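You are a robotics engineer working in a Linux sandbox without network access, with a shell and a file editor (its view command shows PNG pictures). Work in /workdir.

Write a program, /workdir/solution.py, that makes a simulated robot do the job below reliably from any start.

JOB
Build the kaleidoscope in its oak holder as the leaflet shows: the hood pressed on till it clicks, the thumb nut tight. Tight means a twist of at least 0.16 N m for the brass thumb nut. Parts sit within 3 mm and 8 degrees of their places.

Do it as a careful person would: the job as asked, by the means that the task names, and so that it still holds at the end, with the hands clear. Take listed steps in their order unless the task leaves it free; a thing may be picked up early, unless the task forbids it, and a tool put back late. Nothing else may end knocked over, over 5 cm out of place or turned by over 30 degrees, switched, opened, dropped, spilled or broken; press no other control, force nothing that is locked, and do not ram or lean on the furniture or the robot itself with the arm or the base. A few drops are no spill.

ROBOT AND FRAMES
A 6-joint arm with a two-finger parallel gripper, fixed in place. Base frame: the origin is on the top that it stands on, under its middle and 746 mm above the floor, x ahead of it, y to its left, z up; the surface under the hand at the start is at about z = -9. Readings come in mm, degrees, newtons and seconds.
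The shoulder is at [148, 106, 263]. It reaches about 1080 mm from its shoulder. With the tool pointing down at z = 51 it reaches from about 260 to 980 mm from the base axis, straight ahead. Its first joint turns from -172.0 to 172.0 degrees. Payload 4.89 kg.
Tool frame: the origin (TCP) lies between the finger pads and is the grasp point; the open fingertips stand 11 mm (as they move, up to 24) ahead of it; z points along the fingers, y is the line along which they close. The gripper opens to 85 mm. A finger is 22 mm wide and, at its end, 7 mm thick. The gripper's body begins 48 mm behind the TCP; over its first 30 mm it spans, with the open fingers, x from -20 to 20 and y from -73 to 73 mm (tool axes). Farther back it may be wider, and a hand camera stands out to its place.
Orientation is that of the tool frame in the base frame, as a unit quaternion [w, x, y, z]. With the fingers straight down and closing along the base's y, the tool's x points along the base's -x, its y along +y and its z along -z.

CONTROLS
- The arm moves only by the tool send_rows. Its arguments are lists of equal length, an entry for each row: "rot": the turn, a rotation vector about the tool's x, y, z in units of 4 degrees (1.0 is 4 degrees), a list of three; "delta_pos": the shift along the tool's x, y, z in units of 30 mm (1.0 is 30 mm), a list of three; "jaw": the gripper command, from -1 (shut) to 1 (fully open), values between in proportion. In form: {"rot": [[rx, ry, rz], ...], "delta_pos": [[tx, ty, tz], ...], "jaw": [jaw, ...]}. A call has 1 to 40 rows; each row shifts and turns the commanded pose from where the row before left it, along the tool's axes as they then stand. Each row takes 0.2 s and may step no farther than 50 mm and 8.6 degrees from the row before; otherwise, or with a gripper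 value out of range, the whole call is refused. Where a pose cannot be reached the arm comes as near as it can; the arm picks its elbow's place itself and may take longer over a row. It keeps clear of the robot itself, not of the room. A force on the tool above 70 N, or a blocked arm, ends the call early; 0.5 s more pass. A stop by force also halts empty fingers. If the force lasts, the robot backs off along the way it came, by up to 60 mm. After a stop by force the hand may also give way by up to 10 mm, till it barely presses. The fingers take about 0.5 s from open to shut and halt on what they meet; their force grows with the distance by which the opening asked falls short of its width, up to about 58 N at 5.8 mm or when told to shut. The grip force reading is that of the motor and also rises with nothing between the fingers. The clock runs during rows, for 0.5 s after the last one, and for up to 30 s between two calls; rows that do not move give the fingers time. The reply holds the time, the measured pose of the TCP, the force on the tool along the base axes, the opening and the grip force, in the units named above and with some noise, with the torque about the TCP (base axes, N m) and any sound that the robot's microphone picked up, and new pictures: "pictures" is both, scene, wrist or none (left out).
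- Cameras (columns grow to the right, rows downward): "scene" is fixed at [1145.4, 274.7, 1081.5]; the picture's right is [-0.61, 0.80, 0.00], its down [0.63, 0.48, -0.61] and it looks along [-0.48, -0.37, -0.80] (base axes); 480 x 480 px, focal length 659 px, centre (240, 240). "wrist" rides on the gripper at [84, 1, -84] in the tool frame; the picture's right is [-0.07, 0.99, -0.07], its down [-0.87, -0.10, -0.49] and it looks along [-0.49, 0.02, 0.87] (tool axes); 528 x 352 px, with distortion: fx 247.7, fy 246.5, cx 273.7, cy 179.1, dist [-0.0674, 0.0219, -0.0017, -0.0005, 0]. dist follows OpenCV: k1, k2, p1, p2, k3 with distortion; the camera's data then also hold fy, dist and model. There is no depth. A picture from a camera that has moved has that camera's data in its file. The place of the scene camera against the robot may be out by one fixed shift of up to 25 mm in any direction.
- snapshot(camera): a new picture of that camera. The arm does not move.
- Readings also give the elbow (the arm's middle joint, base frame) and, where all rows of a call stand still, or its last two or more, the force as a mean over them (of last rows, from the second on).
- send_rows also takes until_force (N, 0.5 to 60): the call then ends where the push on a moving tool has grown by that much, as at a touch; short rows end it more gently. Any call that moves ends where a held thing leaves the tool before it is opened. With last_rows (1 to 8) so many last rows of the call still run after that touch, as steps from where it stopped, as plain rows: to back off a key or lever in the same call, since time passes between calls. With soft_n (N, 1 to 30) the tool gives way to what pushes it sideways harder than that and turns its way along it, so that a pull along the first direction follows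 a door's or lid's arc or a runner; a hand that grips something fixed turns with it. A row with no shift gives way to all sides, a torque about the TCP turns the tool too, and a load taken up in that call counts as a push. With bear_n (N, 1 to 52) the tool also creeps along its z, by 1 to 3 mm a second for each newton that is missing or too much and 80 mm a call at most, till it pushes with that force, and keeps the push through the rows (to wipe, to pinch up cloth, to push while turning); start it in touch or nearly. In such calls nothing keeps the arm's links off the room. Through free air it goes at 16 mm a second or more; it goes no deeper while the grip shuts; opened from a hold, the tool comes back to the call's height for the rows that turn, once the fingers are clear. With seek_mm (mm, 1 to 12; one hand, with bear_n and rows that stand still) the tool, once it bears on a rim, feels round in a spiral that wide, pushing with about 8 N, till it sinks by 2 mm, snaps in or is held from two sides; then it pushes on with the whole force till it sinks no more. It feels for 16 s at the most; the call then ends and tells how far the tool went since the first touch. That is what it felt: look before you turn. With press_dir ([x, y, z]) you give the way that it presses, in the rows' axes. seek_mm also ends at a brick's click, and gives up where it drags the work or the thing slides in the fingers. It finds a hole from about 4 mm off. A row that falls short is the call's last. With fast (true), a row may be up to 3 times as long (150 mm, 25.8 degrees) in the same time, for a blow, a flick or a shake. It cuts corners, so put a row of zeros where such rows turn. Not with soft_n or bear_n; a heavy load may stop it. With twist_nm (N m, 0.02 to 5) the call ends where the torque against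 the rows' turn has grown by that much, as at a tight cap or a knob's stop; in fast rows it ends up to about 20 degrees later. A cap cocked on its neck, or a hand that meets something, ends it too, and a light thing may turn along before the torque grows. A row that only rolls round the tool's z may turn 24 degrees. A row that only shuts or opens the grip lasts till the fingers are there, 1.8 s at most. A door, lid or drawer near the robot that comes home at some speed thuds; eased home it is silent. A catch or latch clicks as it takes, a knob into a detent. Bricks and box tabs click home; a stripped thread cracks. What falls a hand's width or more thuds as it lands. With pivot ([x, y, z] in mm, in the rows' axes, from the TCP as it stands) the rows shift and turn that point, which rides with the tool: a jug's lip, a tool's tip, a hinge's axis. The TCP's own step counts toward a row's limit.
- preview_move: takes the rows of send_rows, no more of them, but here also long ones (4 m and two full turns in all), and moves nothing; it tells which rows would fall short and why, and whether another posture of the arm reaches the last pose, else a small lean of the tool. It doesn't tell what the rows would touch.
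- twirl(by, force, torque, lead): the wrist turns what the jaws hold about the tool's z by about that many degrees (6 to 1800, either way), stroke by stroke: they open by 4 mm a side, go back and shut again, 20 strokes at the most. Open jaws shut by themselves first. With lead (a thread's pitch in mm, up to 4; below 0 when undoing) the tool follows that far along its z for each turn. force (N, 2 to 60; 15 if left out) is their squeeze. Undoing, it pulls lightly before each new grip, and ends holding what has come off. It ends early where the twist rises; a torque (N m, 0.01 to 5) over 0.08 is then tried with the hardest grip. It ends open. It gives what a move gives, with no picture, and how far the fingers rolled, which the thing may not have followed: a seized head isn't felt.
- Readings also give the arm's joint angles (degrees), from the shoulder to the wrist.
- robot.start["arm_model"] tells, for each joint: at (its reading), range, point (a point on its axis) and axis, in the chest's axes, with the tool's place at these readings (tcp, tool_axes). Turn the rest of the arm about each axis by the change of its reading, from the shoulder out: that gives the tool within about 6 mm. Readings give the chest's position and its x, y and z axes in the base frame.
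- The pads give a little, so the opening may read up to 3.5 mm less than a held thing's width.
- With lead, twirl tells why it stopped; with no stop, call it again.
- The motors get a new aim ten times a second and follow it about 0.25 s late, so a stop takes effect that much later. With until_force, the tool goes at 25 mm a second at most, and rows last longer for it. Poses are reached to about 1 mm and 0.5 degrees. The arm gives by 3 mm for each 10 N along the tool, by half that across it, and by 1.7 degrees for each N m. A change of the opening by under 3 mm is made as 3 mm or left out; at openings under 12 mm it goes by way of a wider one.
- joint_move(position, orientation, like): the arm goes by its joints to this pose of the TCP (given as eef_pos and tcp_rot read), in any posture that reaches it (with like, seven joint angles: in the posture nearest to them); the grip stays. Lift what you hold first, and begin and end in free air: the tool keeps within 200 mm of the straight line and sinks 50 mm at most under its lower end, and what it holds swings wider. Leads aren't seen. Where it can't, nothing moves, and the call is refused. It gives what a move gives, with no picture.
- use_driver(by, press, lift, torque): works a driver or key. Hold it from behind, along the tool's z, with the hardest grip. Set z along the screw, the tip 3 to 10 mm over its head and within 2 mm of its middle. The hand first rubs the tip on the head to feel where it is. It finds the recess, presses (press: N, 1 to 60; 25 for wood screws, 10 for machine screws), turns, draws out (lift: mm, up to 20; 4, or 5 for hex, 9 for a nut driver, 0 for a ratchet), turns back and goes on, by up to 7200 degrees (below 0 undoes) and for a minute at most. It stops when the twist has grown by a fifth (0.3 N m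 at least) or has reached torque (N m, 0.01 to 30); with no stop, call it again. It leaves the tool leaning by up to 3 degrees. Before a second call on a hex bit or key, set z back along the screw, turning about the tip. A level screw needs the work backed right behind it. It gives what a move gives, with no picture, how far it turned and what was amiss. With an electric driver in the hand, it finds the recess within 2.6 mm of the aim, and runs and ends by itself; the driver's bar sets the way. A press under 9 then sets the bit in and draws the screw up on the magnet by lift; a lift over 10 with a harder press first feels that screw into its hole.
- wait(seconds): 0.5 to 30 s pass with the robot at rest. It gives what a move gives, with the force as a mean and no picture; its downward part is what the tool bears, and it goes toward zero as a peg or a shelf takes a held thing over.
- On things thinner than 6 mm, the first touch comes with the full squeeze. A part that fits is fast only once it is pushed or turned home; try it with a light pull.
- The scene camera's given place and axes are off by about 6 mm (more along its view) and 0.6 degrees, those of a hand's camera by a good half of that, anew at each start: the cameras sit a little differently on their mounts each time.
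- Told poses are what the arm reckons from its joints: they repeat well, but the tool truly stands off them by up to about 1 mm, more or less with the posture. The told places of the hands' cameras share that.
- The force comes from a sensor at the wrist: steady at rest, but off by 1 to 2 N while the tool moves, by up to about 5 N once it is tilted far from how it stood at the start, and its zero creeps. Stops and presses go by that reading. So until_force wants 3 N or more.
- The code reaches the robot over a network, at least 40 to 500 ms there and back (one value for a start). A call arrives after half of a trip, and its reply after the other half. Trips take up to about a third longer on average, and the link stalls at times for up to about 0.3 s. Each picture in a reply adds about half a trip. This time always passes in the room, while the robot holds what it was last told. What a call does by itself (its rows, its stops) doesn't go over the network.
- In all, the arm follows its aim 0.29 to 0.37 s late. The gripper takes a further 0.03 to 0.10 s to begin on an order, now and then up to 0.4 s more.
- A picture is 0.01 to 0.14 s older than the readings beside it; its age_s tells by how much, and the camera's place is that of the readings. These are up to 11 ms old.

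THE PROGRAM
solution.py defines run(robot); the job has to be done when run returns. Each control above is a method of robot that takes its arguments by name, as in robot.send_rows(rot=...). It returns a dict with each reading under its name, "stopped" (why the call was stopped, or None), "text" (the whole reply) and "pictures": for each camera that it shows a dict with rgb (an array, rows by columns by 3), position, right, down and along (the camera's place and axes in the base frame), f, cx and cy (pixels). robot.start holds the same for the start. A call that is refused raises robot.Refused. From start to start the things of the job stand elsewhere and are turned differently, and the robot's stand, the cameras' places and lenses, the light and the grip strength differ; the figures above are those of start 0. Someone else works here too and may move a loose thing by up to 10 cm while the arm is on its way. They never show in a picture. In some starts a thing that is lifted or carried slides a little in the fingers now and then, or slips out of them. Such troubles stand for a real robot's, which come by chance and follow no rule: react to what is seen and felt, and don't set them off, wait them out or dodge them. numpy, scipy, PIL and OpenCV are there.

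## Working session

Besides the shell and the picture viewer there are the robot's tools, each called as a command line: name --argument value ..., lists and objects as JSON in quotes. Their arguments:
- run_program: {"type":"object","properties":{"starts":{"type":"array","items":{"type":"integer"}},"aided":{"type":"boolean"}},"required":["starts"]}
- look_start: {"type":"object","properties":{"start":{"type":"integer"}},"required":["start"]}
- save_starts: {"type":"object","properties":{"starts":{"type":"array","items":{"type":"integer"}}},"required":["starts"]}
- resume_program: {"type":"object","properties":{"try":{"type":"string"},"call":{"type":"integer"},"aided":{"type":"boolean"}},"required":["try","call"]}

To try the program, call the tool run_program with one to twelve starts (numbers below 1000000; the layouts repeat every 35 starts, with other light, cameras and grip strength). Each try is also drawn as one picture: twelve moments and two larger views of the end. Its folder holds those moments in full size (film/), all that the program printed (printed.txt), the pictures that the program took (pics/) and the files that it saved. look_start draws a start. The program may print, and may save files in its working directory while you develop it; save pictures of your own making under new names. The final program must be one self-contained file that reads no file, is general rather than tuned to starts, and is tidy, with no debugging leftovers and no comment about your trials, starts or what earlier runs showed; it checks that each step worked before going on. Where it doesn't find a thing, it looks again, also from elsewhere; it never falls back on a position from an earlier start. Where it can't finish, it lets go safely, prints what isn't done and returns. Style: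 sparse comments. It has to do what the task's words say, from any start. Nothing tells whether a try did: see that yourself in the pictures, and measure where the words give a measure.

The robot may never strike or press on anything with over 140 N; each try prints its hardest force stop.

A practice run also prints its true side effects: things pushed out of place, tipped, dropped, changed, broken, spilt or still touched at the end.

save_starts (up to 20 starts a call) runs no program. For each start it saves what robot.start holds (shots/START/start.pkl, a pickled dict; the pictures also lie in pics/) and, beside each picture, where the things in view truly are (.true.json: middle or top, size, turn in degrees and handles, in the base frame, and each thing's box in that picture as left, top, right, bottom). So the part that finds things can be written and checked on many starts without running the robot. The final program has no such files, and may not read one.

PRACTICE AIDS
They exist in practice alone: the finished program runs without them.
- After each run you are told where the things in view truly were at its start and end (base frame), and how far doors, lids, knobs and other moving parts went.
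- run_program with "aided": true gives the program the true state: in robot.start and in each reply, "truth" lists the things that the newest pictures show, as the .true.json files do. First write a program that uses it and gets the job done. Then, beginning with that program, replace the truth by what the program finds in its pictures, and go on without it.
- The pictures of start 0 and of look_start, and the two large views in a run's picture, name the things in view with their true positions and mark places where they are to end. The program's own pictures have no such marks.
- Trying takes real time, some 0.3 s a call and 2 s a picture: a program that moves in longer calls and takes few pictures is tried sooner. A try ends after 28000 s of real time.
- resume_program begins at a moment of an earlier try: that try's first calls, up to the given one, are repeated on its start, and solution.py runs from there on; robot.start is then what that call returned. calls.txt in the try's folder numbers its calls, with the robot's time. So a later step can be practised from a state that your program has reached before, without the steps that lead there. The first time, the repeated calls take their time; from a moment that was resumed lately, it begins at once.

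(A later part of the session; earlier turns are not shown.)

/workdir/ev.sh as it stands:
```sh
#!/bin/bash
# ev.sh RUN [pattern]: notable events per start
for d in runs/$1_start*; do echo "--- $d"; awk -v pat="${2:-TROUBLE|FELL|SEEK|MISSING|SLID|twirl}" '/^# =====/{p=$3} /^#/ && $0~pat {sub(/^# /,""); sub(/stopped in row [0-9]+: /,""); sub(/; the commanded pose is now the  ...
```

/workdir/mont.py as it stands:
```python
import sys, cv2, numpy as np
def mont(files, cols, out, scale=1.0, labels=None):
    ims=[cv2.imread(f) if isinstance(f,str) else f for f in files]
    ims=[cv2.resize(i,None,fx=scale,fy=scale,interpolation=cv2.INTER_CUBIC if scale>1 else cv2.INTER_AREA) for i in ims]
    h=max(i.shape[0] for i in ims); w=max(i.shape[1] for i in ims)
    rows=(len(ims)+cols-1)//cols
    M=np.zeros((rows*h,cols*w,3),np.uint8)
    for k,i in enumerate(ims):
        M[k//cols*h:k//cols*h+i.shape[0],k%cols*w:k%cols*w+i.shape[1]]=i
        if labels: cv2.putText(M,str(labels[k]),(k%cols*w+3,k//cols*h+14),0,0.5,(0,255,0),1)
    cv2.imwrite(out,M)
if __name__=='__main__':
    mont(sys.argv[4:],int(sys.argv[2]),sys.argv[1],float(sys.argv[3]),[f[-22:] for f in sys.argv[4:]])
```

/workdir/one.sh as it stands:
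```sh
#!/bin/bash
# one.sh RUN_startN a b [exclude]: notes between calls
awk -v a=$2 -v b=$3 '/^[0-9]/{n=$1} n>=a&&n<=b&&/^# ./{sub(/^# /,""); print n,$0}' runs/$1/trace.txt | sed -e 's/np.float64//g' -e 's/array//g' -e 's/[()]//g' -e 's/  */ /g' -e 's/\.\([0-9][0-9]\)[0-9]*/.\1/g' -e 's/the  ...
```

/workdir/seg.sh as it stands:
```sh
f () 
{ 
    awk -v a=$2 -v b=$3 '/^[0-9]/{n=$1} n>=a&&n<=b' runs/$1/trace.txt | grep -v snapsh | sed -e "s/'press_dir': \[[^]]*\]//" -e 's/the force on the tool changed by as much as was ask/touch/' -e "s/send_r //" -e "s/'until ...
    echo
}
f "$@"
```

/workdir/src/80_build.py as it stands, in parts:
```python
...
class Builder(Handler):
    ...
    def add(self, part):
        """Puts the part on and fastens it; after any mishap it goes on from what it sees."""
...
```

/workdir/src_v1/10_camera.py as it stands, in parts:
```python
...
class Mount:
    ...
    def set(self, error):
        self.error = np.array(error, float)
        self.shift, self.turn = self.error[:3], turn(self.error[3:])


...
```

```bash
cd /workdir && python3 - <<'P'
import pickle,numpy as np,glob
L=pickle.load(open('runs/036_start161/log.pkl','rb'))
print(type(L),len(L))
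for i in range(0,6):
    e=L[i]
    if isinstance(e,tuple):
        print(e[0], {k:(np.round(v,2).tolist() if k in('rot','delta_pos') else v) for k,v in e[1].items() if k!='jaw'} if i<4 else '')
        print(e[2]['text'][:1200])
        print('---')
P
python3 - <<'P'
import pickle,numpy as np,glob
for s in range(35):
    st=pickle.load(open(f'/workdir/shots/{s}/start.pkl','rb'))
    print(s,st['eef_pos'],st['joint angles'],st['elbow'])
P
```

```text
<class 'list'> 53
start {}
time_s: 0.0
eef_pos: [-150.9, -540.1, 487.8]
tcp_rot: [0.0, -0.001, 1.0, 0.0]
ft_force: [0.0, 0.0, 0.0]
wrist_torque: [0.0, 0.0, 0.0]
opening: 85.1
grasp_force: 0.0
joint angles: [-124.7, 48.6, 0.0, 13.1, 241.7, -90.0, 55.3]
elbow: [-115.9, -265.9, 544.1]
chest position: [0.1, 0.0, 263.0]
chest axes: [[1.0, 0.0004, 0.0], [-0.0004, 1.0, 0.0], [0.0, 0.0, 1.0]]
---
send_rows {'rot': [[0.0, 0.0, 0.0], [0.0, 0.0, 0.0], [0.0, 0.0, 0.0]], 'delta_pos': [[0.0, 0.0, 0.0], [0.0, 0.0, 0.0], [0.0, 0.0, 0.0]]}
time_s: 1.3
eef_pos: [-151.2, -540.0, 487.9]
tcp_rot: [0.0, 0.0, 1.0, 0.0]
ft_force: [-0.4, 0.1, 0.2]
mean force: [-0.13, 0.05, -0.04]
wrist_torque: [-0.02, -0.05, 0.02]
opening: 85.1
grasp_force: 0.1
joint angles: [-124.7, 48.6, 0.0, 13.1, 241.7, -90.0, 55.3]
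elbow: [-115.9, -265.9, 544.1]
joints allow a turn about the tool's z of: [120.0, -230.0]
chest position: [0.1, 0.0, 263.0]
chest axes: [[1.0, 0.0, 0.0], [0.0, 1.0, 0.0], [0.0, 0.0, 1.0]]
---
snapshot {'camera': 'scene'}
taken
---
send_rows {'rot': [[-0.0, -0.0, -0.0], [0.0, 0.0, 0.0], [0.0, 0.0, 0.0], [0.0, 0.0, 0.0], [0.0, 0.0, 0.0], [0.0, 0.0, 0.0], [0.0, 0.0, 0.0], [0.0, 0.0, 0.0], [0.0, 0.0, 0.0], [0.0, 0.0, 0.0], [0.0, 0.0, 0.0], [0.0, 0.0, 0.0], [0.0, 0.0, 0.0], [0.0, 0.0, 0.0], [0.0, 0.0, 0.0], [0.0, 0.0, 0.0], [0.0, 0.0, 0.0], [0.0, 0.0, 0.0]], 'delta_pos': [[0.0, 0.0, 0.0], [-0.3, -0.1, 0.99], [-0.3, -0.1, 0.99], [-0.3, -0.1, 0.99], [-0.3, -0.1, 0.99], [-0.3, -0.1, 0.99], [-0.98, -0.13, 0.0], [-0.98, -0.13, 0.0], [-0.98, -0.13, 0.0], [-0.98, -0.13, 0.0], [-0.98, -0.13, 0.0], [-1.04, 0.22, 0.0], [-1.04, 0.22, 0.0], [-1.04, 0.22, 0.0], [-1.04, 0.22, 0.0], [-1.04, 0.22, 0.0], [-1.04, 0.22, 0.0], [0.0, 0.0, 0.0]]}
time_s: 2.6
eef_pos: [-151.2, -539.7, 486.9]
tcp_rot: [0.0, -0.001, 1.0, 0.0]
ft_force: [0.2, 0.0, 0.1]
wrist_torque: [0.01, 0.04, 0.03]
opening: 85.1
grasp_force: 0.0
joint angles: [-124.7, 48.3, 0.0, 13.8, 242.1, -90.0, 55.2]
elbow: [-115.0, -264.8, 545.9]
out of reach, approached as far as the arm can: row 2 (row 2: the arm would meet the robot's body; short by 30.0 mm and 0.0 degrees)
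joints allow a turn about the tool's z of: [120.0, -230.0]
chest position: [0.1, 0.0, 263.0]
chest axes: [[1.0, 0.0, 0.0], [0.0, 1.0, 0.0], [0.0, 0.0, 1.0]]
---
send_rows 
time_s: 3.8
eef_pos: [-151.2, -539.7, 486.9]
tcp_rot: [0.0, -0.001, 1.0, 0.0]
ft_force: [0.0, 0.3, 0.8]
wrist_torque: [-0.05, 0.02, 0.03]
opening: 85.1
grasp_force: 0.1
joint angles: [-124.7, 48.3, 0.0, 13.8, 242.1, -90.0, 55.2]
elbow: [-115.0, -264.8, 545.9]
out of reach, approached as far as the arm can: row 2 (row 2: the arm would meet the robot's body; short by 34.0 mm and 0.0 degrees)
joints allow a turn about the tool's z of: [120.0, -230.0]
chest position: [0.1, 0.0, 263.0]
chest axes: [[1.0, 0.0, 0.0], [0.0, 1.0, 0.0], [0.0, 0.0, 1.0]]
---
send_rows 
time_s: 4.9
eef_pos: [-151.2, -539.7, 486.9]
tcp_rot: [0.0, -0.001, 1.0, 0.0]
ft_force: [-0.1, -0.1, 0.4]
wrist_torque: [0.02, 0.0, 0.02]
opening: 85.1
grasp_force: 0.1
joint angles: [-124.7, 48.3, 0.0, 13.8, 242.1, -90.0, 55.2]
elbow: [-115.0, -264.8, 545.9]
out of reach, approached as far as the arm can: row 2 (row 2: the arm would meet the robot's body; short by 34.0 mm and 0.0 degrees)
joints allow a turn about the tool's z of: [120.0, -230.0]
chest position: [0.1, 0.0, 263.0]
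chest axes: [[1.0, 0.0, 0.0], [0.0, 1.0, 0.0], [0.0, 0.0, 1.0]]
---
0 [556.5, -239.6, 409.3] [-39.9, 6.0, 0.0, 89.1, 95.1, 90.0, -39.9] [97.9, -23.1, 685.9]
1 [242.5, -494.1, 342.9] [-84.5, 4.2, 0.0, 100.9, 105.0, 90.0, -84.5] [69.9, -29.9, 687.0]
2 [516.6, -371.3, 390.5] [-52.3, 11.4, 0.0, 85.5, 96.9, 90.0, -52.4] [117.1, -62.1, 679.8]
3 [353.9, -466.2, 384.6] [-71.9, 6.3, 0.0, 92.3, 98.6, 90.0, -71.9] [81.1, -42.1, 684.9]
4 [254.2, -422.0, 313.9] [-82.0, -3.3, 0.0, 112.8, 109.5, 90.0, -82.0] [64.0, 24.9, 687.0]
5 [458.0, -216.4, 330.4] [-45.6, -5.8, 0.0, 112.7, 107.1, 90.2, -45.6] [34.9, 36.0, 686.0]
6 [619.6, -23.9, 364.3] [-16.3, 8.0, 0.0, 93.4, 101.5, 90.0, -16.3] [119.0, -10.1, 684.2]
7 [306.8, -375.4, 408.6] [-74.1, -8.3, 0.0, 103.2, 94.8, 90.0, -74.1] [50.0, 60.9, 684.0]
8 [427.1, -265.7, 370.1] [-53.1, -7.1, 0.0, 107.7, 100.7, 90.0, -53.1] [33.8, 46.0, 685.0]
9 [485.0, -175.1, 312.1] [-39.3, -3.9, 0.0, 113.7, 109.8, 90.1, -39.2] [42.0, 24.1, 687.0]
10 [286.2, -499.2, 365.3] [-79.8, 6.4, 0.0, 95.1, 101.5, 90.0, -79.8] [75.0, -45.0, 684.9]
11 [400.4, -273.7, 309.6] [-56.6, -7.1, 0.0, 117.0, 109.8, 90.0, -56.7] [37.0, 48.0, 685.1]
12 [514.3, -220.4, 336.8] [-41.3, 1.3, 0.0, 104.8, 106.3, 90.1, -41.3] [72.1, -1.0, 688.0]
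13 [396.3, -301.1, 342.3] [-59.1, -6.5, 0.0, 111.4, 105.0, 90.0, -59.1] [41.0, 45.1, 685.1]
14 [522.4, -202.9, 313.9] [-39.1, 2.4, 0.0, 107.2, 109.6, 90.0, -39.1] [77.9, -6.1, 688.1]
15 [-25.9, -573.1, 342.4] [-111.9, 11.3, 0.0, 92.7, 104.1, 90.0, -111.9] [35.1, -80.1, 680.0]
16 [438.6, -471.0, 351.8] [-64.0, 14.4, 0.0, 87.5, 101.9, 90.0, -64.1] [113.0, -91.9, 674.9]
17 [538.8, -188.3, 304.6] [-36.5, 4.1, 0.0, 106.9, 111.1, 90.1, -36.5] [89.1, -11.9, 687.0]
18 [509.6, -118.3, 356.0] [-31.5, -5.0, 0.0, 108.0, 103.1, 90.0, -31.5] [32.2, 24.9, 686.2]
19 [376.1, -375.4, 395.9] [-65.8, -2.3, 0.0, 99.5, 97.3, 90.0, -65.8] [59.2, 17.9, 687.9]
20 [47.9, -443.4, 322.9] [-109.2, -6.8, 0.0, 114.6, 107.8, 90.0, -109.2] [83.0, 45.1, 685.0]
21 [-142.2, -763.0, 278.9] [-114.6, 42.9, 0.0, 54.9, 97.9, 90.0, -114.7] [-54.1, -266.0, 574.1]
22 [63.0, -533.1, 395.9] [-104.2, 3.7, 0.0, 93.5, 97.2, 90.0, -104.3] [59.9, -28.0, 686.9]
23 [485.0, -341.5, 369.7] [-53.0, 5.9, 0.0, 95.0, 100.8, 89.9, -53.0] [92.0, -31.1, 686.0]
24 [630.8, -17.2, 314.4] [-15.3, 11.3, 0.0, 97.1, 108.3, 90.0, -15.3] [141.9, -15.1, 680.0]
25 [584.2, 108.0, 366.9] [-2.8, 4.6, 0.0, 96.8, 101.4, 90.1, -2.8] [93.9, 5.1, 687.0]
26 [256.7, -364.1, 399.3] [-80.5, -13.4, 0.0, 108.6, 95.1, 90.0, -80.5] [50.9, 99.1, 676.0]
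27 [573.9, -167.4, 400.4] [-32.4, 4.6, 0.0, 91.9, 96.5, 90.0, -32.4] [92.1, -11.8, 687.0]
28 [544.1, -152.8, 402.8] [-32.8, 0.0, 0.0, 96.3, 96.3, 90.0, -32.8] [64.1, 6.1, 688.1]
29 [612.3, -41.4, 399.1] [-18.3, 6.4, 0.0, 90.1, 96.7, 90.0, -18.4] [107.0, -7.9, 685.1]
30 [577.3, 12.8, 326.4] [-13.6, 3.5, 0.0, 104.1, 107.5, 90.0, -13.6] [87.1, 1.0, 687.0]
31 [200.6, -596.2, 348.4] [-89.4, 15.7, 0.0, 86.3, 101.9, 90.0, -89.4] [68.0, -115.0, 671.9]
32 [317.0, -303.7, 366.2] [-69.4, -15.3, 0.0, 114.9, 99.6, 90.1, -69.4] [26.9, 108.2, 673.1]
33 [232.1, 510.1, 386.6] [56.9, 4.7, 0.0, 93.8, 98.5, 90.0, 57.0] [72.3, 31.9, 687.1]
34 [545.5, 254.4, 358.7] [13.5, 6.5, 0.0, 96.0, 102.7, 90.0, 13.6] [105.1, 18.0, 685.0]
```

```bash
cd /workdir && ls runs/036_start161 runs/036_start161/film runs/036_start161/pics | head -40
```

```text
runs/036_start161:
calls.txt
film
film.png
log.pkl
pics
printed.txt
solution.py
trace.txt

runs/036_start161/film:
00_0s.png
01_1s.png
02_1s.png
03_8s.png
04_42s.png
05_42s.png
06_51s.png
07_51s.png
08_56s.png
09_65s.png
10_65s.png
11_67s.png

runs/036_start161/pics:
000_scene.json
000_scene.png
000_wrist.json
000_wrist.png
002_scene.json
002_scene.png
006_wrist.json
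006_wrist.png
007_wrist.json
007_wrist.png
008_wrist.json
008_wrist.png
009_wrist.json
009_wrist.png
010_wrist.json
```

View /workdir/runs/036_start161/film/00_0s.png

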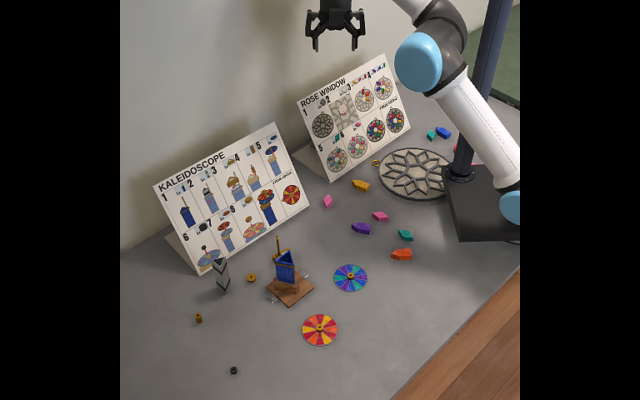

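```bash
cd /workdir; python3 - <<'P'
import pickle,numpy as np,glob
seen=set()
for f in sorted(glob.glob('runs/*/log.pkl')):
    s=int(f.split('start')[1].split('/')[0])
    if s in seen or s%35 not in (21,15,20,22,33): continue
    if f.split('/')[1][:3] in ('004',): continue
    try: L=pickle.load(open(f,'rb'))
    except Exception as e: continue
    try:
        st=L[0][2]
        if st['time_s']>0: continue
        seen.add(s); print(s,s%35,st['eef_pos'],st['joint angles'])
    except Exception as e: pass
st=pickle.load(open('runs/036_start161/log.pkl','rb'))[0][2]
print(st['arm_model'])
st=pickle.load(open('shots/21/start.pkl','rb'))
print(st['arm_model'])
P
```

```text
20 20 [47.9, -443.4, 322.9] [-109.2, -6.8, 0.0, 114.6, 107.8, 90.0, -109.2]
21 21 [-142.2, -763.0, 278.9] [-114.6, 42.9, 0.0, 54.9, 97.9, 90.0, -114.7]
56 21 [264.6, -442.4, 366.9] [-81.1, -2.1, 0.0, 103.7, 101.6, 90.0, -81.1]
85 15 [442.5, -175.0, 322.2] [-43.1, -10.3, 0.0, 117.6, 107.4, 90.0, -43.2]
125 20 [365.3, -238.9, 413.5] [-58.3, -17.5, 0.0, 109.4, 91.8, 90.0, -58.3]
126 21 [-167.0, -757.9, 301.9] [-116.4, 42.8, 0.0, 51.7, 94.5, 90.0, -116.5]
15 15 [-25.9, -573.1, 342.4] [-111.9, 11.3, 0.0, 92.7, 104.1, 90.0, -111.9]
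155 15 [243.4, -562.9, 399.9] [-85.1, 11.7, 0.0, 83.8, 95.5, 90.0, -85.0]
162 22 [236.2, -509.3, 338.0] [-85.4, 6.1, 0.0, 99.5, 105.4, 89.9, -85.3]
161 21 [-150.9, -540.1, 487.8] [-124.7, 48.6, 0.0, 13.1, 241.7, -90.0, 55.3]
173 33 [-17.8, 444.1, 417.3] [82.7, -8.3, 0.0, 101.8, 93.6, 90.0, 82.7]
{'at': [-124.7, 48.61, 0.0, 13.07, 241.68, -90.04, 55.26], 'range': [[-170.0, 170.0], [-95.0, 112.0], [0.0, 0.0], [2.0, 164.0], [-66.0, 273.0], [-170.0, 170.0], [-175.0, 175.0]], 'point': [[60.0, 0.0, 0.0], [173.5, -78.6, 0.0], [173.5, -78.6, 0.0], [-115.8, -266.1, 281.0], [-312.2, -549.8, 467.0], [-207.8, -622.1, 467.0], [-151.0, -539.8, 367.0]], 'axis': [[0.0, 0.0, 1.0], [0.8221, -0.5693, 0.0], [0.0, 0.0, 0.0], [0.8221, -0.5693, 0.0], [-0.8221, 0.5693, 0.0], [-0.5693, -0.8221, 0.0001], [-0.0006, 0.0004, -1.0]], 'slides': [False, False, False, False, False, False, False], 'tcp': [-151.0, -539.8, 225.0], 'tool_axes': [[-1.0, -0.0007, 0.0006], [-0.0007, 1.0, 0.0004], [-0.0006, 0.0004, -1.0]]}
{'at': [-114.65, 42.92, 0.0, 54.91, 97.87, 89.97, -114.73], 'range': [[-170.0, 170.0], [-95.0, 112.0], [0.0, 0.0], [2.0, 164.0], [-66.0, 273.0], [-170.0, 170.0], [-175.0, 175.0]], 'point': [[60.0, 0.0, 0.0], [185.4, -57.5, 0.0], [185.4, -57.5, 0.0], [-54.3, -266.0, 311.3], [-216.3, -618.9, 257.9], [-100.8, -671.9, 257.9], [-142.5, -762.9, 158.0]], 'axis': [[0.0, 0.0, 1.0], [0.9089, -0.417, 0.0], [0.0, 0.0, 0.0], [0.9089, -0.417, 0.0], [-0.9089, 0.417, 0.0], [0.417, 0.9089, -0.0007], [0.0002, -0.0009, -1.0]], 'slides': [False, False, False, False, False, False, False], 'tcp': [-142.5, -763.0, 15.9], 'tool_axes': [[-1.0, -0.0014, -0.0002], [-0.0014, 1.0, -0.0009], [0.0002, -0.0009, -1.0]]}
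```

save_starts --starts '[1001,1036,1071,1106,1141,1176,1211,1246,1281,1316,1351,1386,1421,1456,1013,1048,1083,1118,1153,1188]'

```text
shots/1001: start.pkl, pics/000_scene.true.json, pics/000_wrist.true.json
shots/1036: start.pkl, pics/000_scene.true.json, pics/000_wrist.true.json
shots/1071: start.pkl, pics/000_scene.true.json, pics/000_wrist.true.json
shots/1106: start.pkl, pics/000_scene.true.json, pics/000_wrist.true.json
shots/1141: start.pkl, pics/000_scene.true.json, pics/000_wrist.true.json
shots/1176: start.pkl, pics/000_scene.true.json, pics/000_wrist.true.json
shots/1211: start.pkl, pics/000_scene.true.json, pics/000_wrist.true.json
shots/1246: start.pkl, pics/000_scene.true.json, pics/000_wrist.true.json
shots/1281: start.pkl, pics/000_scene.true.json, pics/000_wrist.true.json
shots/1316: start.pkl, pics/000_scene.true.json, pics/000_wrist.true.json
shots/1351: start.pkl, pics/000_scene.true.json, pics/000_wrist.true.json
shots/1386: start.pkl, pics/000_scene.true.json, pics/000_wrist.true.json
shots/1421: start.pkl, pics/000_scene.true.json, pics/000_wrist.true.json
shots/1456: start.pkl, pics/000_scene.true.json, pics/000_wrist.true.json
shots/1013: start.pkl, pics/000_scene.true.json, pics/000_wrist.true.json
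shots/1048: start.pkl, pics/000_scene.true.json, pics/000_wrist.true.json
shots/1083: start.pkl, pics/000_scene.true.json, pics/000_wrist.true.json
shots/1118: start.pkl, pics/000_scene.true.json, pics/000_wrist.true.json
shots/1153: start.pkl, pics/000_scene.true.json, pics/000_wrist.true.json
shots/1188: start.pkl, pics/000_scene.true.json, pics/000_wrist.true.json
```

```bash
cd /workdir && python3 - <<'P'
import pickle,numpy as np,glob
for f in sorted(glob.glob('shots/1???/start.pkl')):
    s=int(f.split('/')[1]); st=pickle.load(open(f,'rb'))
    print(s,s%35,st['eef_pos'],st['joint angles'])
P
./ev.sh 036 | sed -n '/start173/,$p' | cut -c1-150 | awk 'NR<8 || NR>22' | head -70
```

```text
1001 21 [-196.1, -524.8, 488.8] [-129.3, 52.0, 0.0, 6.2, 238.3, -90.0, 50.7]
1013 33 [-3.8, 646.7, 364.1] [83.7, 20.4, 0.0, 77.7, 98.1, 90.0, 83.7]
1036 21 [249.6, -539.1, 303.5] [-84.2, 11.8, 0.0, 98.1, 110.0, 90.0, -84.2]
1048 33 [363.4, 435.7, 396.6] [40.4, 3.4, 0.0, 93.7, 97.2, 90.0, 40.5]
1071 21 [136.2, -543.5, 385.7] [-96.2, 6.1, 0.0, 92.4, 98.4, 90.0, -96.2]
1083 33 [-262.5, 495.3, 401.8] [110.0, 11.6, 0.0, 83.6, 95.2, 90.0, 110.0]
1106 21 [-158.9, -759.4, 300.2] [-115.9, 42.7, 0.0, 52.1, 94.9, 90.0, -116.0]
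1118 33 [275.7, 487.9, 310.2] [51.6, 6.6, 0.0, 103.3, 109.8, 90.0, 51.5]
1141 21 [380.7, -355.9, 350.1] [-64.2, -2.7, 0.0, 106.8, 104.1, 90.0, -64.3]
1153 33 [444.1, 233.7, 314.1] [14.0, -5.4, 0.0, 114.7, 109.3, 90.0, 14.1]
1176 21 [549.6, -290.1, 380.3] [-44.2, 8.9, 0.0, 90.0, 99.0, 90.1, -44.3]
1188 33 [402.2, 235.8, 352.1] [15.9, -12.0, 0.0, 114.5, 102.5, 90.0, 15.9]
1211 21 [-23.7, -562.6, 314.9] [-112.1, 10.9, 0.0, 97.4, 108.5, 90.0, -112.2]
1246 21 [193.0, -614.5, 331.9] [-90.1, 18.3, 0.0, 85.3, 103.7, 90.0, -90.1]
1281 21 [386.5, -280.3, 387.9] [-58.8, -10.9, 0.0, 108.3, 97.5, 90.0, -59.0]
1316 21 [473.2, -322.0, 394.4] [-52.8, 2.4, 0.0, 95.2, 97.6, 90.0, -52.7]
1351 21 [347.4, -511.6, 332.7] [-73.9, 12.6, 0.0, 92.6, 105.2, 90.0, -73.9]
1386 21 [-139.7, -542.5, 488.1] [-123.6, 48.0, 0.0, 14.3, 242.2, -90.0, 56.4]
1421 21 [88.3, -539.8, 375.0] [-101.4, 5.1, 0.0, 95.1, 100.2, 90.0, -101.4]
1456 21 [312.5, -329.9, 407.7] [-71.4, -13.3, 0.0, 107.2, 93.9, 90.0, -71.6]
--- runs/036_start173
404 thumb TROUBLE the arm fell short [  8.9 367.  260.2]
424 thumb TROUBLE the arm fell short [  8.4 367.3 260.1]
444 thumb TROUBLE the arm fell short [  9.  366.9 261.2]
464 thumb TROUBLE the arm fell short [  8.6 367.2 260.2]
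484 thumb TROUBLE the arm fell short [  9.4 367.4 260.9]
504 thumb TROUBLE the arm fell short [  9.1 367.9 261.3]
77 mirror TROUBLE the held thing left the tool [839.3 325.7 166.8]
124 mirror TROUBLE in let_go the held thing left the tool [900.2 288.9  80.8]
161 mirror TROUBLE in let_go there is no room for the hand [900.1 290.1  84.9]
164 mirror TROUBLE in let_go there is no room for the hand [900.3 290.3 116.9]
167 mirror TROUBLE in let_go there is no room for the hand [900.5 290.5 148.6]
170 mirror TROUBLE in let_go there is no room for the hand [900.7 290.3 180.9]
173 mirror TROUBLE in let_go there is no room for the hand [899.8 290.5 213. ]
213 mirror TROUBLE in let_go there is no room for the hand [897.9 288.5  84.8]
216 mirror TROUBLE in let_go there is no room for the hand [897.8 288.5 116.5]
219 mirror TROUBLE in let_go there is no room for the hand [897.8 288.3 148.8]
222 mirror TROUBLE in let_go there is no room for the hand [897.8 288.5 180.5]
225 mirror TROUBLE in let_go there is no room for the hand [897.8 288.5 212.4]
266 mirror TROUBLE in let_go there is no room for the hand [898.4 288.8  84.7]
269 mirror TROUBLE in let_go there is no room for the hand [898.4 288.7 116.8]
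272 mirror TROUBLE in let_go there is no room for the hand [898.4 288.6 148.8]
275 mirror TROUBLE in let_go there is no room for the hand [898.9 288.4 180.6]
278 mirror TROUBLE in let_go there is no room for the hand [898.7 288.5 212.7]
319 mirror TROUBLE in let_go there is no room for the hand [899.3 288.4  84.6]
322 mirror TROUBLE in let_go there is no room for the hand [899.3 288.6 116.6]
325 mirror TROUBLE in let_go there is no room for the hand [899.1 288.4 149.3]
328 mirror TROUBLE in let_go there is no room for the hand [898.9 288.3 180.8]
331 mirror TROUBLE in let_go there is no room for the hand [899.2 288.2 212.9]
368 mirror TROUBLE the held thing left the tool [900.  289.9  42.9]
401 mirror TROUBLE the held thing left the tool [899.7 289.7  45.7]
436 mirror TROUBLE in let_go the held thing left the tool [877.  306.3  85.1]
476 mirror SLID [-4.16 -0.02  6.88]
531 mirror TROUBLE in let_go there is no room for the hand [587.8 217.2  84.4]
534 mirror TROUBLE in let_go there is no room for the hand [588.  216.9 116.4]
537 mirror TROUBLE in let_go there is no room for the hand [588.1 217.  148.6]
540 mirror TROUBLE in let_go there is no room for the hand [588.  216.9 180.9]
543 mirror TROUBLE in let_go there is no room for the hand [588.2 217.2 212.6]
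584 mirror TROUBLE in let_go there is no room for the hand [587.9 215.4  85.2]
587 mirror TROUBLE in let_go there is no room for the hand [588.5 215.3 118. ]
590 mirror TROUBLE in let_go there is no room for the hand [587.7 216.  150.1]
593 mirror TROUBLE in let_go there is no room for the hand [587.9 216.  181.8]
596 mirror TROUBLE in let_go there is no room for the hand [587.8 216.1 213.8]
637 mirror TROUBLE in let_go there is no room for the hand [587.2 216.5  84.6]
640 mirror TROUBLE in let_go there is no room for the hand [587.7 216.6 116.4]
643 mirror TROUBLE in let_go there is no room for the hand [587.6 216.6 148.8]
646 mirror TROUBLE in let_go there is no room for the hand [587.4 216.4 180.3]
649 mirror TROUBLE in let_go there is no room for the hand [587.5 216.4 212.8]
690 mirror TROUBLE in let_go there is no room for the hand [587.4 216.7  84.6]
693 mirror TROUBLE in let_go there is no room for the hand [587.3 216.9 116.8]
696 mirror TROUBLE in let_go there is no room for the hand [587.4 216.9 148.5]
699 mirror TROUBLE in let_go there is no room for the hand [587.1 217.2 180.8]
702 mirror TROUBLE in let_go there is no room for the hand [587.1 216.9 213.1]
741 mirror TROUBLE in let_go there is no room for the hand [587.8 216.   84.7]
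742 mirror TROUBLE in let_go the held thing left the tool [588.2 215.8 106.1]
779 mirror TROUBLE in let_go there is no room for the hand [587.  215.3  84.6]
782 mirror TROUBLE in let_go there is no room for the hand [586.9 215.7 116.4]
785 mirror TROUBLE in let_go there is no room for the hand [587.2 215.4 148.7]
788 mirror TROUBLE in let_go there is no room for the hand [586.7 215.1 181. ]
791 mirror TROUBLE in let_go there is no room for the hand [586.7 215.5 212.6]
831 mirror TROUBLE in let_go there is no room for the hand [584.3 216.1  84.7]
832 mirror TROUBLE in let_go the held thing left the tool [584.4 216.  116.6]
869 mirror TROUBLE in let_go there is no room for the hand [585.7 212.4  85. ]
872 mirror TROUBLE in let_go there is no room for the hand [586.  213.  116.6]
875 mirror TROUBLE in let_go there is no room for the hand [586.  213.  148.9]
878 mirror TROUBLE in let_go there is no room for the hand [585.4 213.  180.6]
881 mirror TROUBLE in let_go there is no room for the hand [585.3 213.  212.9]
922 mirror TROUBLE in let_go there is no room for the hand [586.6 213.   84.6]
923 mirror TROUBLE in let_go the held thing left the tool [586.3 212.8 117.2]
960 mirror TROUBLE in let_go there is no room for the hand [583.1 211.2  84.5]
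```

```bash
cd /workdir && ./one.sh 036_start174 50 180 'doubt|route|weight' | head -70; ./seg.sh 036_start174 66 80 150 | grep -v '^#'
```

```text
60 spot mirror prism [842.56, 330.41, 61.89], 0.82, [0., 0., 1.]
60 pose 0.98 [842., 325., 137.], -9, 0, None, 0.0
67 close 2 [-0.1 0.2 0.03] [0. 0. 1.] 0.11 0.97
67 pose 1.23 [842., 325., 137.], -9, 0, None, 0.0
74 last [-0.11 -0.04 0. ] 0.94 [ 0.14 -0.06 0.17]
76 in hand [ 0.43 0.07 -0.05] -0.15 0.87
77 TROUBLE stopped in row 3: the held thing left the tool [839.3 325.7 166.8]
79 ===== mirror prism
92 spot mirror prism [899.82, 289.06, 10.13], 0.94, [ 0.8, -0.6, 0. ]
104 spot mirror prism [899.88, 289.25, 9.96], 0.95, [ 0.8, -0.6, 0. ]
104 pose 0.95 [900., 289., 24.], -37, 0, -90.0, 0.0
111 close 2 [ 0.1 -0.25 0.29] [ 0.8 -0.6 0. ] 0.19 0.92
111 pose 1.2 [900., 289., 24.], -37, 0, -90.0, 0.0
121 in hand [ 1.11 -0.25 -0.6 ] 0.12 0.82
124 TROUBLE in let_go stopped in row 3: the held thing left the tool [900.2 288.9 80.8]
126 ===== mirror prism
139 spot mirror prism [900.29, 290.11, 10.57], 0.95, [ 0.8, -0.6, 0. ]
139 pose 0.95 [900., 290., 24.], -37, 0, -90.0, 0.0
146 close 2 [ 0.35 0.07 -0.11] [ 0.8 -0.6 0. ] 0.19 0.95
146 pose 1.2 [901., 290., 24.], -37, 0, -90.0, 0.0
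156 in hand [ 0.55 -0.02 -0.54] -0.46 0.86
161 in hand [0.15 0.15 0.07] 0.04 0.9
161 pose -inf None
161 TROUBLE in let_go there is no room for the hand [900.1 290.1 84.9]
164 in hand [-0.26 0.05 0.59] -0.01 0.93
164 pose -inf None
164 TROUBLE in let_go there is no room for the hand [900.3 290.3 116.9]
167 in hand [-0.25 -0.22 0.17] -0.02 0.95
167 pose -inf None
167 TROUBLE in let_go there is no room for the hand [900.5 290.5 148.6]
170 in hand [-0.05 -0.2 0.45] 0.06 0.95
170 pose -inf None
170 TROUBLE in let_go there is no room for the hand [900.7 290.3 180.9]
173 in hand [0.06 0.17 0.37] 0.08 0.95
173 pose -inf None
173 TROUBLE in let_go there is no room for the hand [899.8 290.5 213. ]
178 ===== mirror prism
67 6 {7} 161.4 [838.8, 325.7, 169.6] F [0.3, -0.1, 0.7] T [0.05, 0.03, 0.03] o 53.0 0.1  
68 3  163.9 [838.8, 325.7, 169.7] F [0.2, -0.2, 0.8] T [0.05, 0.03, 0.03] o 53.0 0.1  
69 wait 0 {'seconds': 0.5} 165.3 [838.8, 325.7, 169.6] F [0.4, 0.2, 0.7] T [0.0, 0.04, 0.03] o 53.0 0.0  
70 4 {7} 167.9 [839.4, 325.7, 141.0] F [0.8, -0.3, 0.5] T [0.07, 0.13, 0.04] o 53.0 0.1  
71 2 {5} 169.4 [839.4, 325.7, 140.3] F [0.0, -1.2, 0.6] T [0.18, 0.01, 0.06] o 53.0 0.0  
72 2 {5} 171.0 [839.4, 325.6, 138.1] F [0.0, -1.0, 1.1] T [0.16, -0.01, 0.05] o 53.0 0.0  
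73 2 {5} 172.5 [839.3, 325.5, 137.0] F [0.2, -0.8, 1.7] T [0.12, 0.03, 0.04] o 53.0 0.0  
75 3  175.7 [839.3, 325.4, 137.3] F [-0.6, -0.6, 1.5] T [0.11, -0.08, 0.02] o 33.1 37.0  
77 4 {7} 178.8 [839.3, 325.7, 166.8] F [-0.6, -0.2, 1.0] T [0.04, -0.09, 0.02] o 28.5 0.0 stopped in row 3: the held thing left the tool; the commande
78 3  180.7 [839.3, 325.7, 166.9] F [-0.5, -0.2, 0.7] T [0.05, -0.05, 0.02] o 44.5 0.7  
79 6 {7} 184.9 [839.1, 325.4, 235.7] F [0.3, -0.5, -0.1] T [0.11, 0.04, 0.02] o 44.5 0.1  
80 3  187.0 [839.2, 325.4, 235.6] F [0.2, -0.5, -0.1] T [0.1, 0.03, 0.02] o 85.0 0.0  
```

```bash
cd /workdir && ./one.sh 036_start174 436 535 'doubt|route|weight' | head -50; cat replay.py
```

```text
436 TROUBLE in let_go stopped in row 4: the held thing left the tool [877. 306.3 85.1]
438 ===== mirror prism
451 spot mirror prism [897.79, 287.96, 10.76], 0.94, [ 0.91, -0.42, 0. ]
451 pose 0.72 [873., 299., 25.], -25, 0, -90.0, 0.24
458 close 2 [ 0.16 0.05 -0.01] [ 0.91 -0.42 0. ] 0.23 0.93
458 pose 0.97 [874., 299., 25.], -25, 0, -90.0, 0.24
468 in hand [ 0.65 -0.12 -0.19] -0.21 0.75
473 in hand [-0.21 0.19 0.25] -0.03 0.83
473 pose 1.55 [602., 290., 89.], 80, -90, None, -0.62
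476 in hand [-4.2 -0.02 6.78] 9.66 0.98
476 SLID [-4.16 -0.02 6.88]
481 set down -3.98
484 ===== mirror prism
497 spot mirror prism [587.72, 214.25, 9.92], 0.95, [-0.18, -0.98, 0. ]
509 spot mirror prism [588.05, 216.6 , 9.82], 0.95, [0.18, 0.98, 0. ]
509 pose 0.93 [588., 217., 24.], 80, 0, -90.0, 0.0
516 close 2 [0.23 0.15 0.4 ] [0.18 0.98 0. ] 0.22 0.96
516 pose 1.18 [588., 217., 24.], 80, 0, -90.0, 0.0
526 in hand [ 0.96 0.49 -0.68] -0.49 0.86
531 in hand [-0.13 -0.03 0.21] 0.03 0.89
531 pose -inf None
531 TROUBLE in let_go there is no room for the hand [587.8 217.2 84.4]
534 in hand [ 0.29 -0.33 -0. ] 0.2 0.85
534 pose -inf None
534 TROUBLE in let_go there is no room for the hand [588. 216.9 116.4]
import pickle,numpy as np,sys,types
np.set_printoptions(precision=2,suppress=True,linewidth=170)
class Stop(BaseException): pass
def replay(run,n,verbose=False,upgrade=False):
    L=pickle.load(open(f'/workdir/runs/{run}/log.pkl','rb'))
    m=types.ModuleType('sol'); sys.modules['sol']=m; G=m.__dict__
    exec(compile(open(f'/workdir/runs/{run}/solution.py').read(),f'/workdir/runs/{run}/solution.py','exec'),G)
    G['note']=print if verbose else lambda *a:0
    class R:
        start=L[0][2]; k=0
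        class Refused(Exception): pass
        def __getattr__(s,name):
            def call(**kw):
                R.k+=1
                if R.k>n or R.k>=len(L): raise Stop
                assert L[R.k][0]==name,(R.k,name)
                return L[R.k][2]
            return call
    keep=[]; init=G['Builder'].__init__
    def I(s,r): keep.append(s); init(s,r)
    G['Builder'].__init__=I; G['print']=lambda *a,**k:0
    try: G['_run'](R())
    except Stop: pass
    B=keep[0]; G['note']=print; del G['print']
    if upgrade:
        import glob
        for f in sorted(glob.glob('/workdir/src/*.py')):
            if any(u in f for u in upgrade): exec(compile(open(f).read(),f,'exec'),G)
        B.__class__=G['Builder']; B.room.__class__=G['Room']
    return B,G
def plot(B,out='/workdir/tmp/a.png',extra=(),half=420):
    import cv2
    im=np.full((2*half,2*half,3),255,np.uint8); c=B.barrel.place
    f=lambda p:(int(half-(p[1]-c[1])),int(half-(p[0]-c[0])))
    P=np.vstack(list(B.room.things.values())); P=P[np.argsort(P[:,2])]
    col=cv2.applyColorMap(np.uint8(np.clip(P[:,2]-B.room.table,0,255))[:,None],cv2.COLORMAP_JET)[:,0]
    for p,k in zip(P,col): cv2.circle(im,f(p),2,k.tolist(),-1)
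    for p in extra: cv2.drawMarker(im,f(p),(0,0,0),0,10)
    cv2.imwrite(out,im)
def why(B,G,poses,hand):
    places,axes=map(np.array,zip(*[(p.place,p.axes) for p in poses])); ease,links=B.linkage.balls(places,axes)
    hands=np.tile(hand,(len(places),1)); hands[:,:3]=(places[:,None]+hand[:,:3]@axes.transpose(0,2,1)).reshape(-1,3)
    balls=np.vstack([links,hands]); out=[]
    for k,P in B.room.things.items():
        if len(P):
            d,i=G['cKDTree'](P).query(balls[:,:3]); j=np.argmin(d-balls[:,3]); out.append((round((d-balls[:,3])[j]),getattr(k,'name',k),balls[j,3],P[i[j]].round()))
    return round(float(ease),1),min(out,key=lambda o:o[0])
```

```bash
cd /workdir && ./seg.sh 036_start174 462 485 150 | grep -v '^#' | cut -c1-150; ls runs/036_start174/pics | grep png | awk -F_ '$1>=466 && $1<=490' | tr '\n' ' '; python3 mont.py tmp/a.png 3 1 runs/036_start174/pics/{468,473,476}_wrist.png
```

```text
462 2 {5} 1171.3 [874.0, 299.3, 35.7] F [-0.4, -0.5, 0.7] T [0.11, -0.08, 0.02] o 58.1 0.0  
463 2 {5} 1172.8 [873.0, 299.7, 34.7] F [0.0, -0.8, 0.9] T [0.17, -0.01, 0.03] o 58.1 0.1  
464 2 {5} 1174.3 [873.8, 299.5, 32.8] F [0.1, -0.3, 0.9] T [0.1, -0.02, 0.03] o 58.1 0.0  
465 3  1176.2 [873.7, 299.7, 32.8] F [0.3, -0.3, 0.8] T [0.1, 0.0, 0.04] o 43.3 0.1  
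466 11 {3} 1179.4 [873.6, 299.8, 20.9] F [0.2, -0.5, 1.7] T [0.1, -0.05, 0.06] o 42.9 0.1 stopped in row 11: touch 
467 3  1181.3 [873.6, 299.7, 21.7] F [-0.8, -1.0, 2.6] T [0.16, -0.08, 0.04] o 37.4 27.9  
469 4 {7} 1184.7 [873.1, 299.8, 52.5] F [0.4, 0.0, -0.8] T [0.05, 0.06, 0.02] o 37.4 27.5  
470 wait 0 {'seconds': 0.5} 1186.1 [873.0, 299.8, 52.4] F [0.2, 0.3, -0.5] T [0.03, 0.02, 0.03] o 37.4 27.2  
471 4 {7} 1189.0 [873.4, 299.5, 84.7] F [-0.4, -0.9, -0.9] T [0.19, -0.07, 0.02] o 37.4 28.1  
472 wait 0 {'seconds': 0.5} 1190.4 [873.4, 299.5, 84.6] F [-0.3, -0.6, -0.9] T [0.14, -0.05, 0.02] o 37.4 27.9  
474 37  1200.2 [602.0, 290.2, 236.6] F [3.0, -3.6, 6.3] T [0.97, -0.07, -0.54] o 37.4 27.0  
475 9 {7} 1206.6 [602.4, 290.2, 120.7] F [3.5, -3.0, 6.3] T [0.96, -0.09, -0.59] o 37.4 27.4  
477 4 {7} 1209.8 [602.1, 290.1, 102.6] F [3.2, -2.7, 6.0] T [0.97, 0.03, -0.53] o 37.4 27.2  
478 2 {5} 1211.2 [602.2, 290.1, 101.5] F [3.4, -3.3, 6.0] T [0.99, 0.0, -0.58] o 37.4 26.8  
479 2 {5} 1212.7 [601.6, 290.1, 99.8] F [3.0, -2.7, 5.9] T [0.96, 0.01, -0.5] o 37.4 26.6  
480 2 {5} 1214.2 [601.3, 289.3, 98.6] F [3.3, -2.4, 5.4] T [0.89, 0.03, -0.52] o 37.4 26.4  
481 19 {3} 1216.6 [601.4, 290.0, 90.3] F [3.5, -2.7, 6.8] T [0.89, 0.04, -0.56] o 37.4 26.8 stopped in row 7: touche 
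482 3  1218.5 [601.4, 290.0, 90.2] F [3.7, -2.9, 5.8] T [0.87, 0.03, -0.6] o 53.4 0.1  {'heard': 'thud'}
483 4 {7} 1221.2 [606.5, 318.5, 103.6] F [3.5, -2.2, 4.9] T [0.74, 0.05, -0.57] o 53.4 0.2  
484 9 {7} 1228.0 [607.2, 319.4, 235.9] F [3.8, -2.8, 5.2] T [0.8, 0.06, -0.65] o 53.4 0.1  
485 3  1229.9 [607.3, 319.4, 235.6] F [3.4, -2.8, 5.8] T [0.86, 0.01, -0.57] o 85.0 0.1  

467_wrist.png 471_wrist.png 473_wrist.png 484_wrist.png [ WARN:0@0.008] global loadsave.cpp:275 findDecoder imread_('runs/036_start174/pics/468_wrist.png'): can't open/read file: check file path/integrity
[ WARN:0@0.014] global loadsave.cpp:275 findDecoder imread_('runs/036_start174/pics/476_wrist.png'): can't open/read file: check file path/integrity
Traceback (most recent call last):
  File "/workdir/mont.py", line 13, in <module>
    mont(sys.argv[4:],int(sys.argv[2]),sys.argv[1],float(sys.argv[3]),[f[-22:] for f in sys.argv[4:]])
    ~~~~^^^^^^^^^^^^^^^^^^^^^^^^^^^^^^^^^^^^^^^^^^^^^^^^^^^^^^^^^^^^^^^^^^^^^^^^^^^^^^^^^^^^^^^^^^^^^^
  File "/workdir/mont.py", line 4, in mont
    ims=[cv2.resize(i,None,fx=scale,fy=scale,interpolation=cv2.INTER_CUBIC if scale>1 else cv2.INTER_AREA) for i in ims]
         ~~~~~~~~~~^^^^^^^^^^^^^^^^^^^^^^^^^^^^^^^^^^^^^^^^^^^^^^^^^^^^^^^^^^^^^^^^^^^^^^^^^^^^^^^^^^^^^^^
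cv2.error: OpenCV(4.12.0) /io/opencv/modules/imgproc/src/resize.cpp:4208: error: (-215:Assertion failed) !ssize.empty() in function 'resize'
```

View /workdir/tmp/a.png

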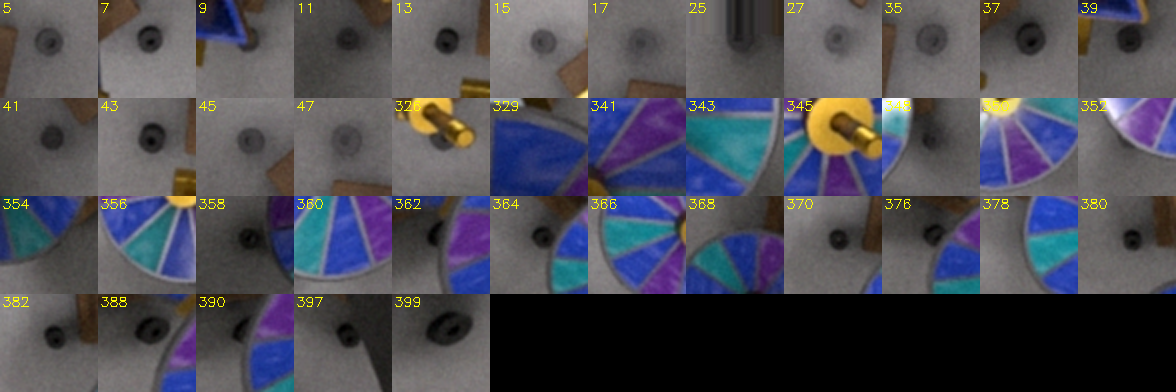

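```bash
cd /workdir && python3 - <<'P'
import pickle,numpy as np,cv2
L=pickle.load(open('runs/036_start174/log.pkl','rb'))
ims=[L[k][2]['pictures']['wrist']['rgb'][:,:,::-1] for k in (468,473,476)]
cv2.imwrite('tmp/a.png',np.hstack(ims))
P
cat src/30_hand.py; sed -n 1,80p src/25_kit.py | grep -n -i -B1 -A3 prism
```

```text
# ---------------------------------------------------------------- the hand's shape

def tip_depth(opening):
    """How far the fingertips stand ahead of the TCP."""
    return np.sqrt(57.5 ** 2 - (opening / 2 - 5.5) ** 2) - 33.0


def hand_hulls(opening):
    """Convex pieces of the gripper as rows of (half width, y, z) in the tool frame."""
    y, z = opening / 2, tip_depth(opening)
    finger = [[(11, y, z), (11, y + 8, z), (11, y + 13, z - 20), (11, y, z - 38), (11, y + 15, z - 38)],
              [(19.5, y, z - 38), (19.5, y + 14, z - 37), (14, y + 32, z - 45), (14, 70, z - 85),
               (19.5, 40, -75), (19.5, 3, -75)]]
    palm = [(20, -30, -50), (20, 30, -50), (36, -35, -72), (36, 35, -72)]
    return [np.array(piece) * [1, side, 1] for piece in finger for side in (1, -1)] + [np.array(palm)]


def mask_hand(view, place, axes, opening, margin):
    hand = np.zeros_like(view.clear)
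    for hull in hand_hulls(opening):
        corners = np.vstack([hull, hull * [-1, 1, 1]])
        corners = np.vstack([corners + margin * way * e for e in np.eye(3) for way in (1, -1)])
        outline = cv2.convexHull(np.clip(view.project(place + corners @ axes.T), -3000, 3000).astype(np.int32))
        cv2.fillConvexPoly(hand, outline, 1)
    hand[[0, -1]] = hand[:, [0, -1]] = 1
    view.clear = 1 - cv2.dilate(hand, np.ones((3, 3), np.uint8))


def balls_at(centres, radius, wanted):
    """Rows of centre, radius and the room wanted round it."""
    centres = centres.reshape(-1, 3)
    return np.column_stack([centres, np.tile([radius, wanted], (len(centres), 1))])


def hand_balls(opening):
    y, z = opening / 2, tip_depth(opening)
    finger = np.array([(6.5, y + 4, z - 5, 5, 3), (5, y + 6, z - 15, 7, 5), (4, y + 8, z - 28, 9, 7),
                       (7, y + 14, z - 46, 15, 10), (4, y / 2 + 32, z - 64, 19, 12), (4, 40, -68, 25, 15)])
    body = np.array([(0, 0, -78, 33, 15), (0, 0, -105, 41, 20), (0, 0, -140, 42, 20), (0, 0, -175, 42, 20),
                     (0, 0, -210, 42, 20), (90, 0, -96, 27, 20), (58, 0, -112, 22, 20),
                     (-44, 12, -103, 21, 12), (-44, -12, -103, 21, 12)])
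    return np.vstack([finger * [i, j, 1, 1, 1] for i in (1, -1) for j in (1, -1)] + [body])
58-
59:PRISM = Part("mirror prism",
60-             [Block(triangle(11.55), -140.1, 0), Block(triangle(9.22), 0, 0, top=DARK),
61-              Block(triangle(11.78), -36.9, -21.7, DARK, DARK, DARK, solid=False),
62-              Block(triangle(11.78), -120.7, -105.8, DARK, DARK, DARK, solid=False)],
--
79-           "brass", flat(0, circle(6), circle(11)), flat(-5, circle(10)), bite=9.5, seat=73.4, short=9.8, steady=10)
80:ORDER = PRISM, HOOD, SLEEVE, BLUE_WHEEL, SPACER, RED_WHEEL, NUT
```

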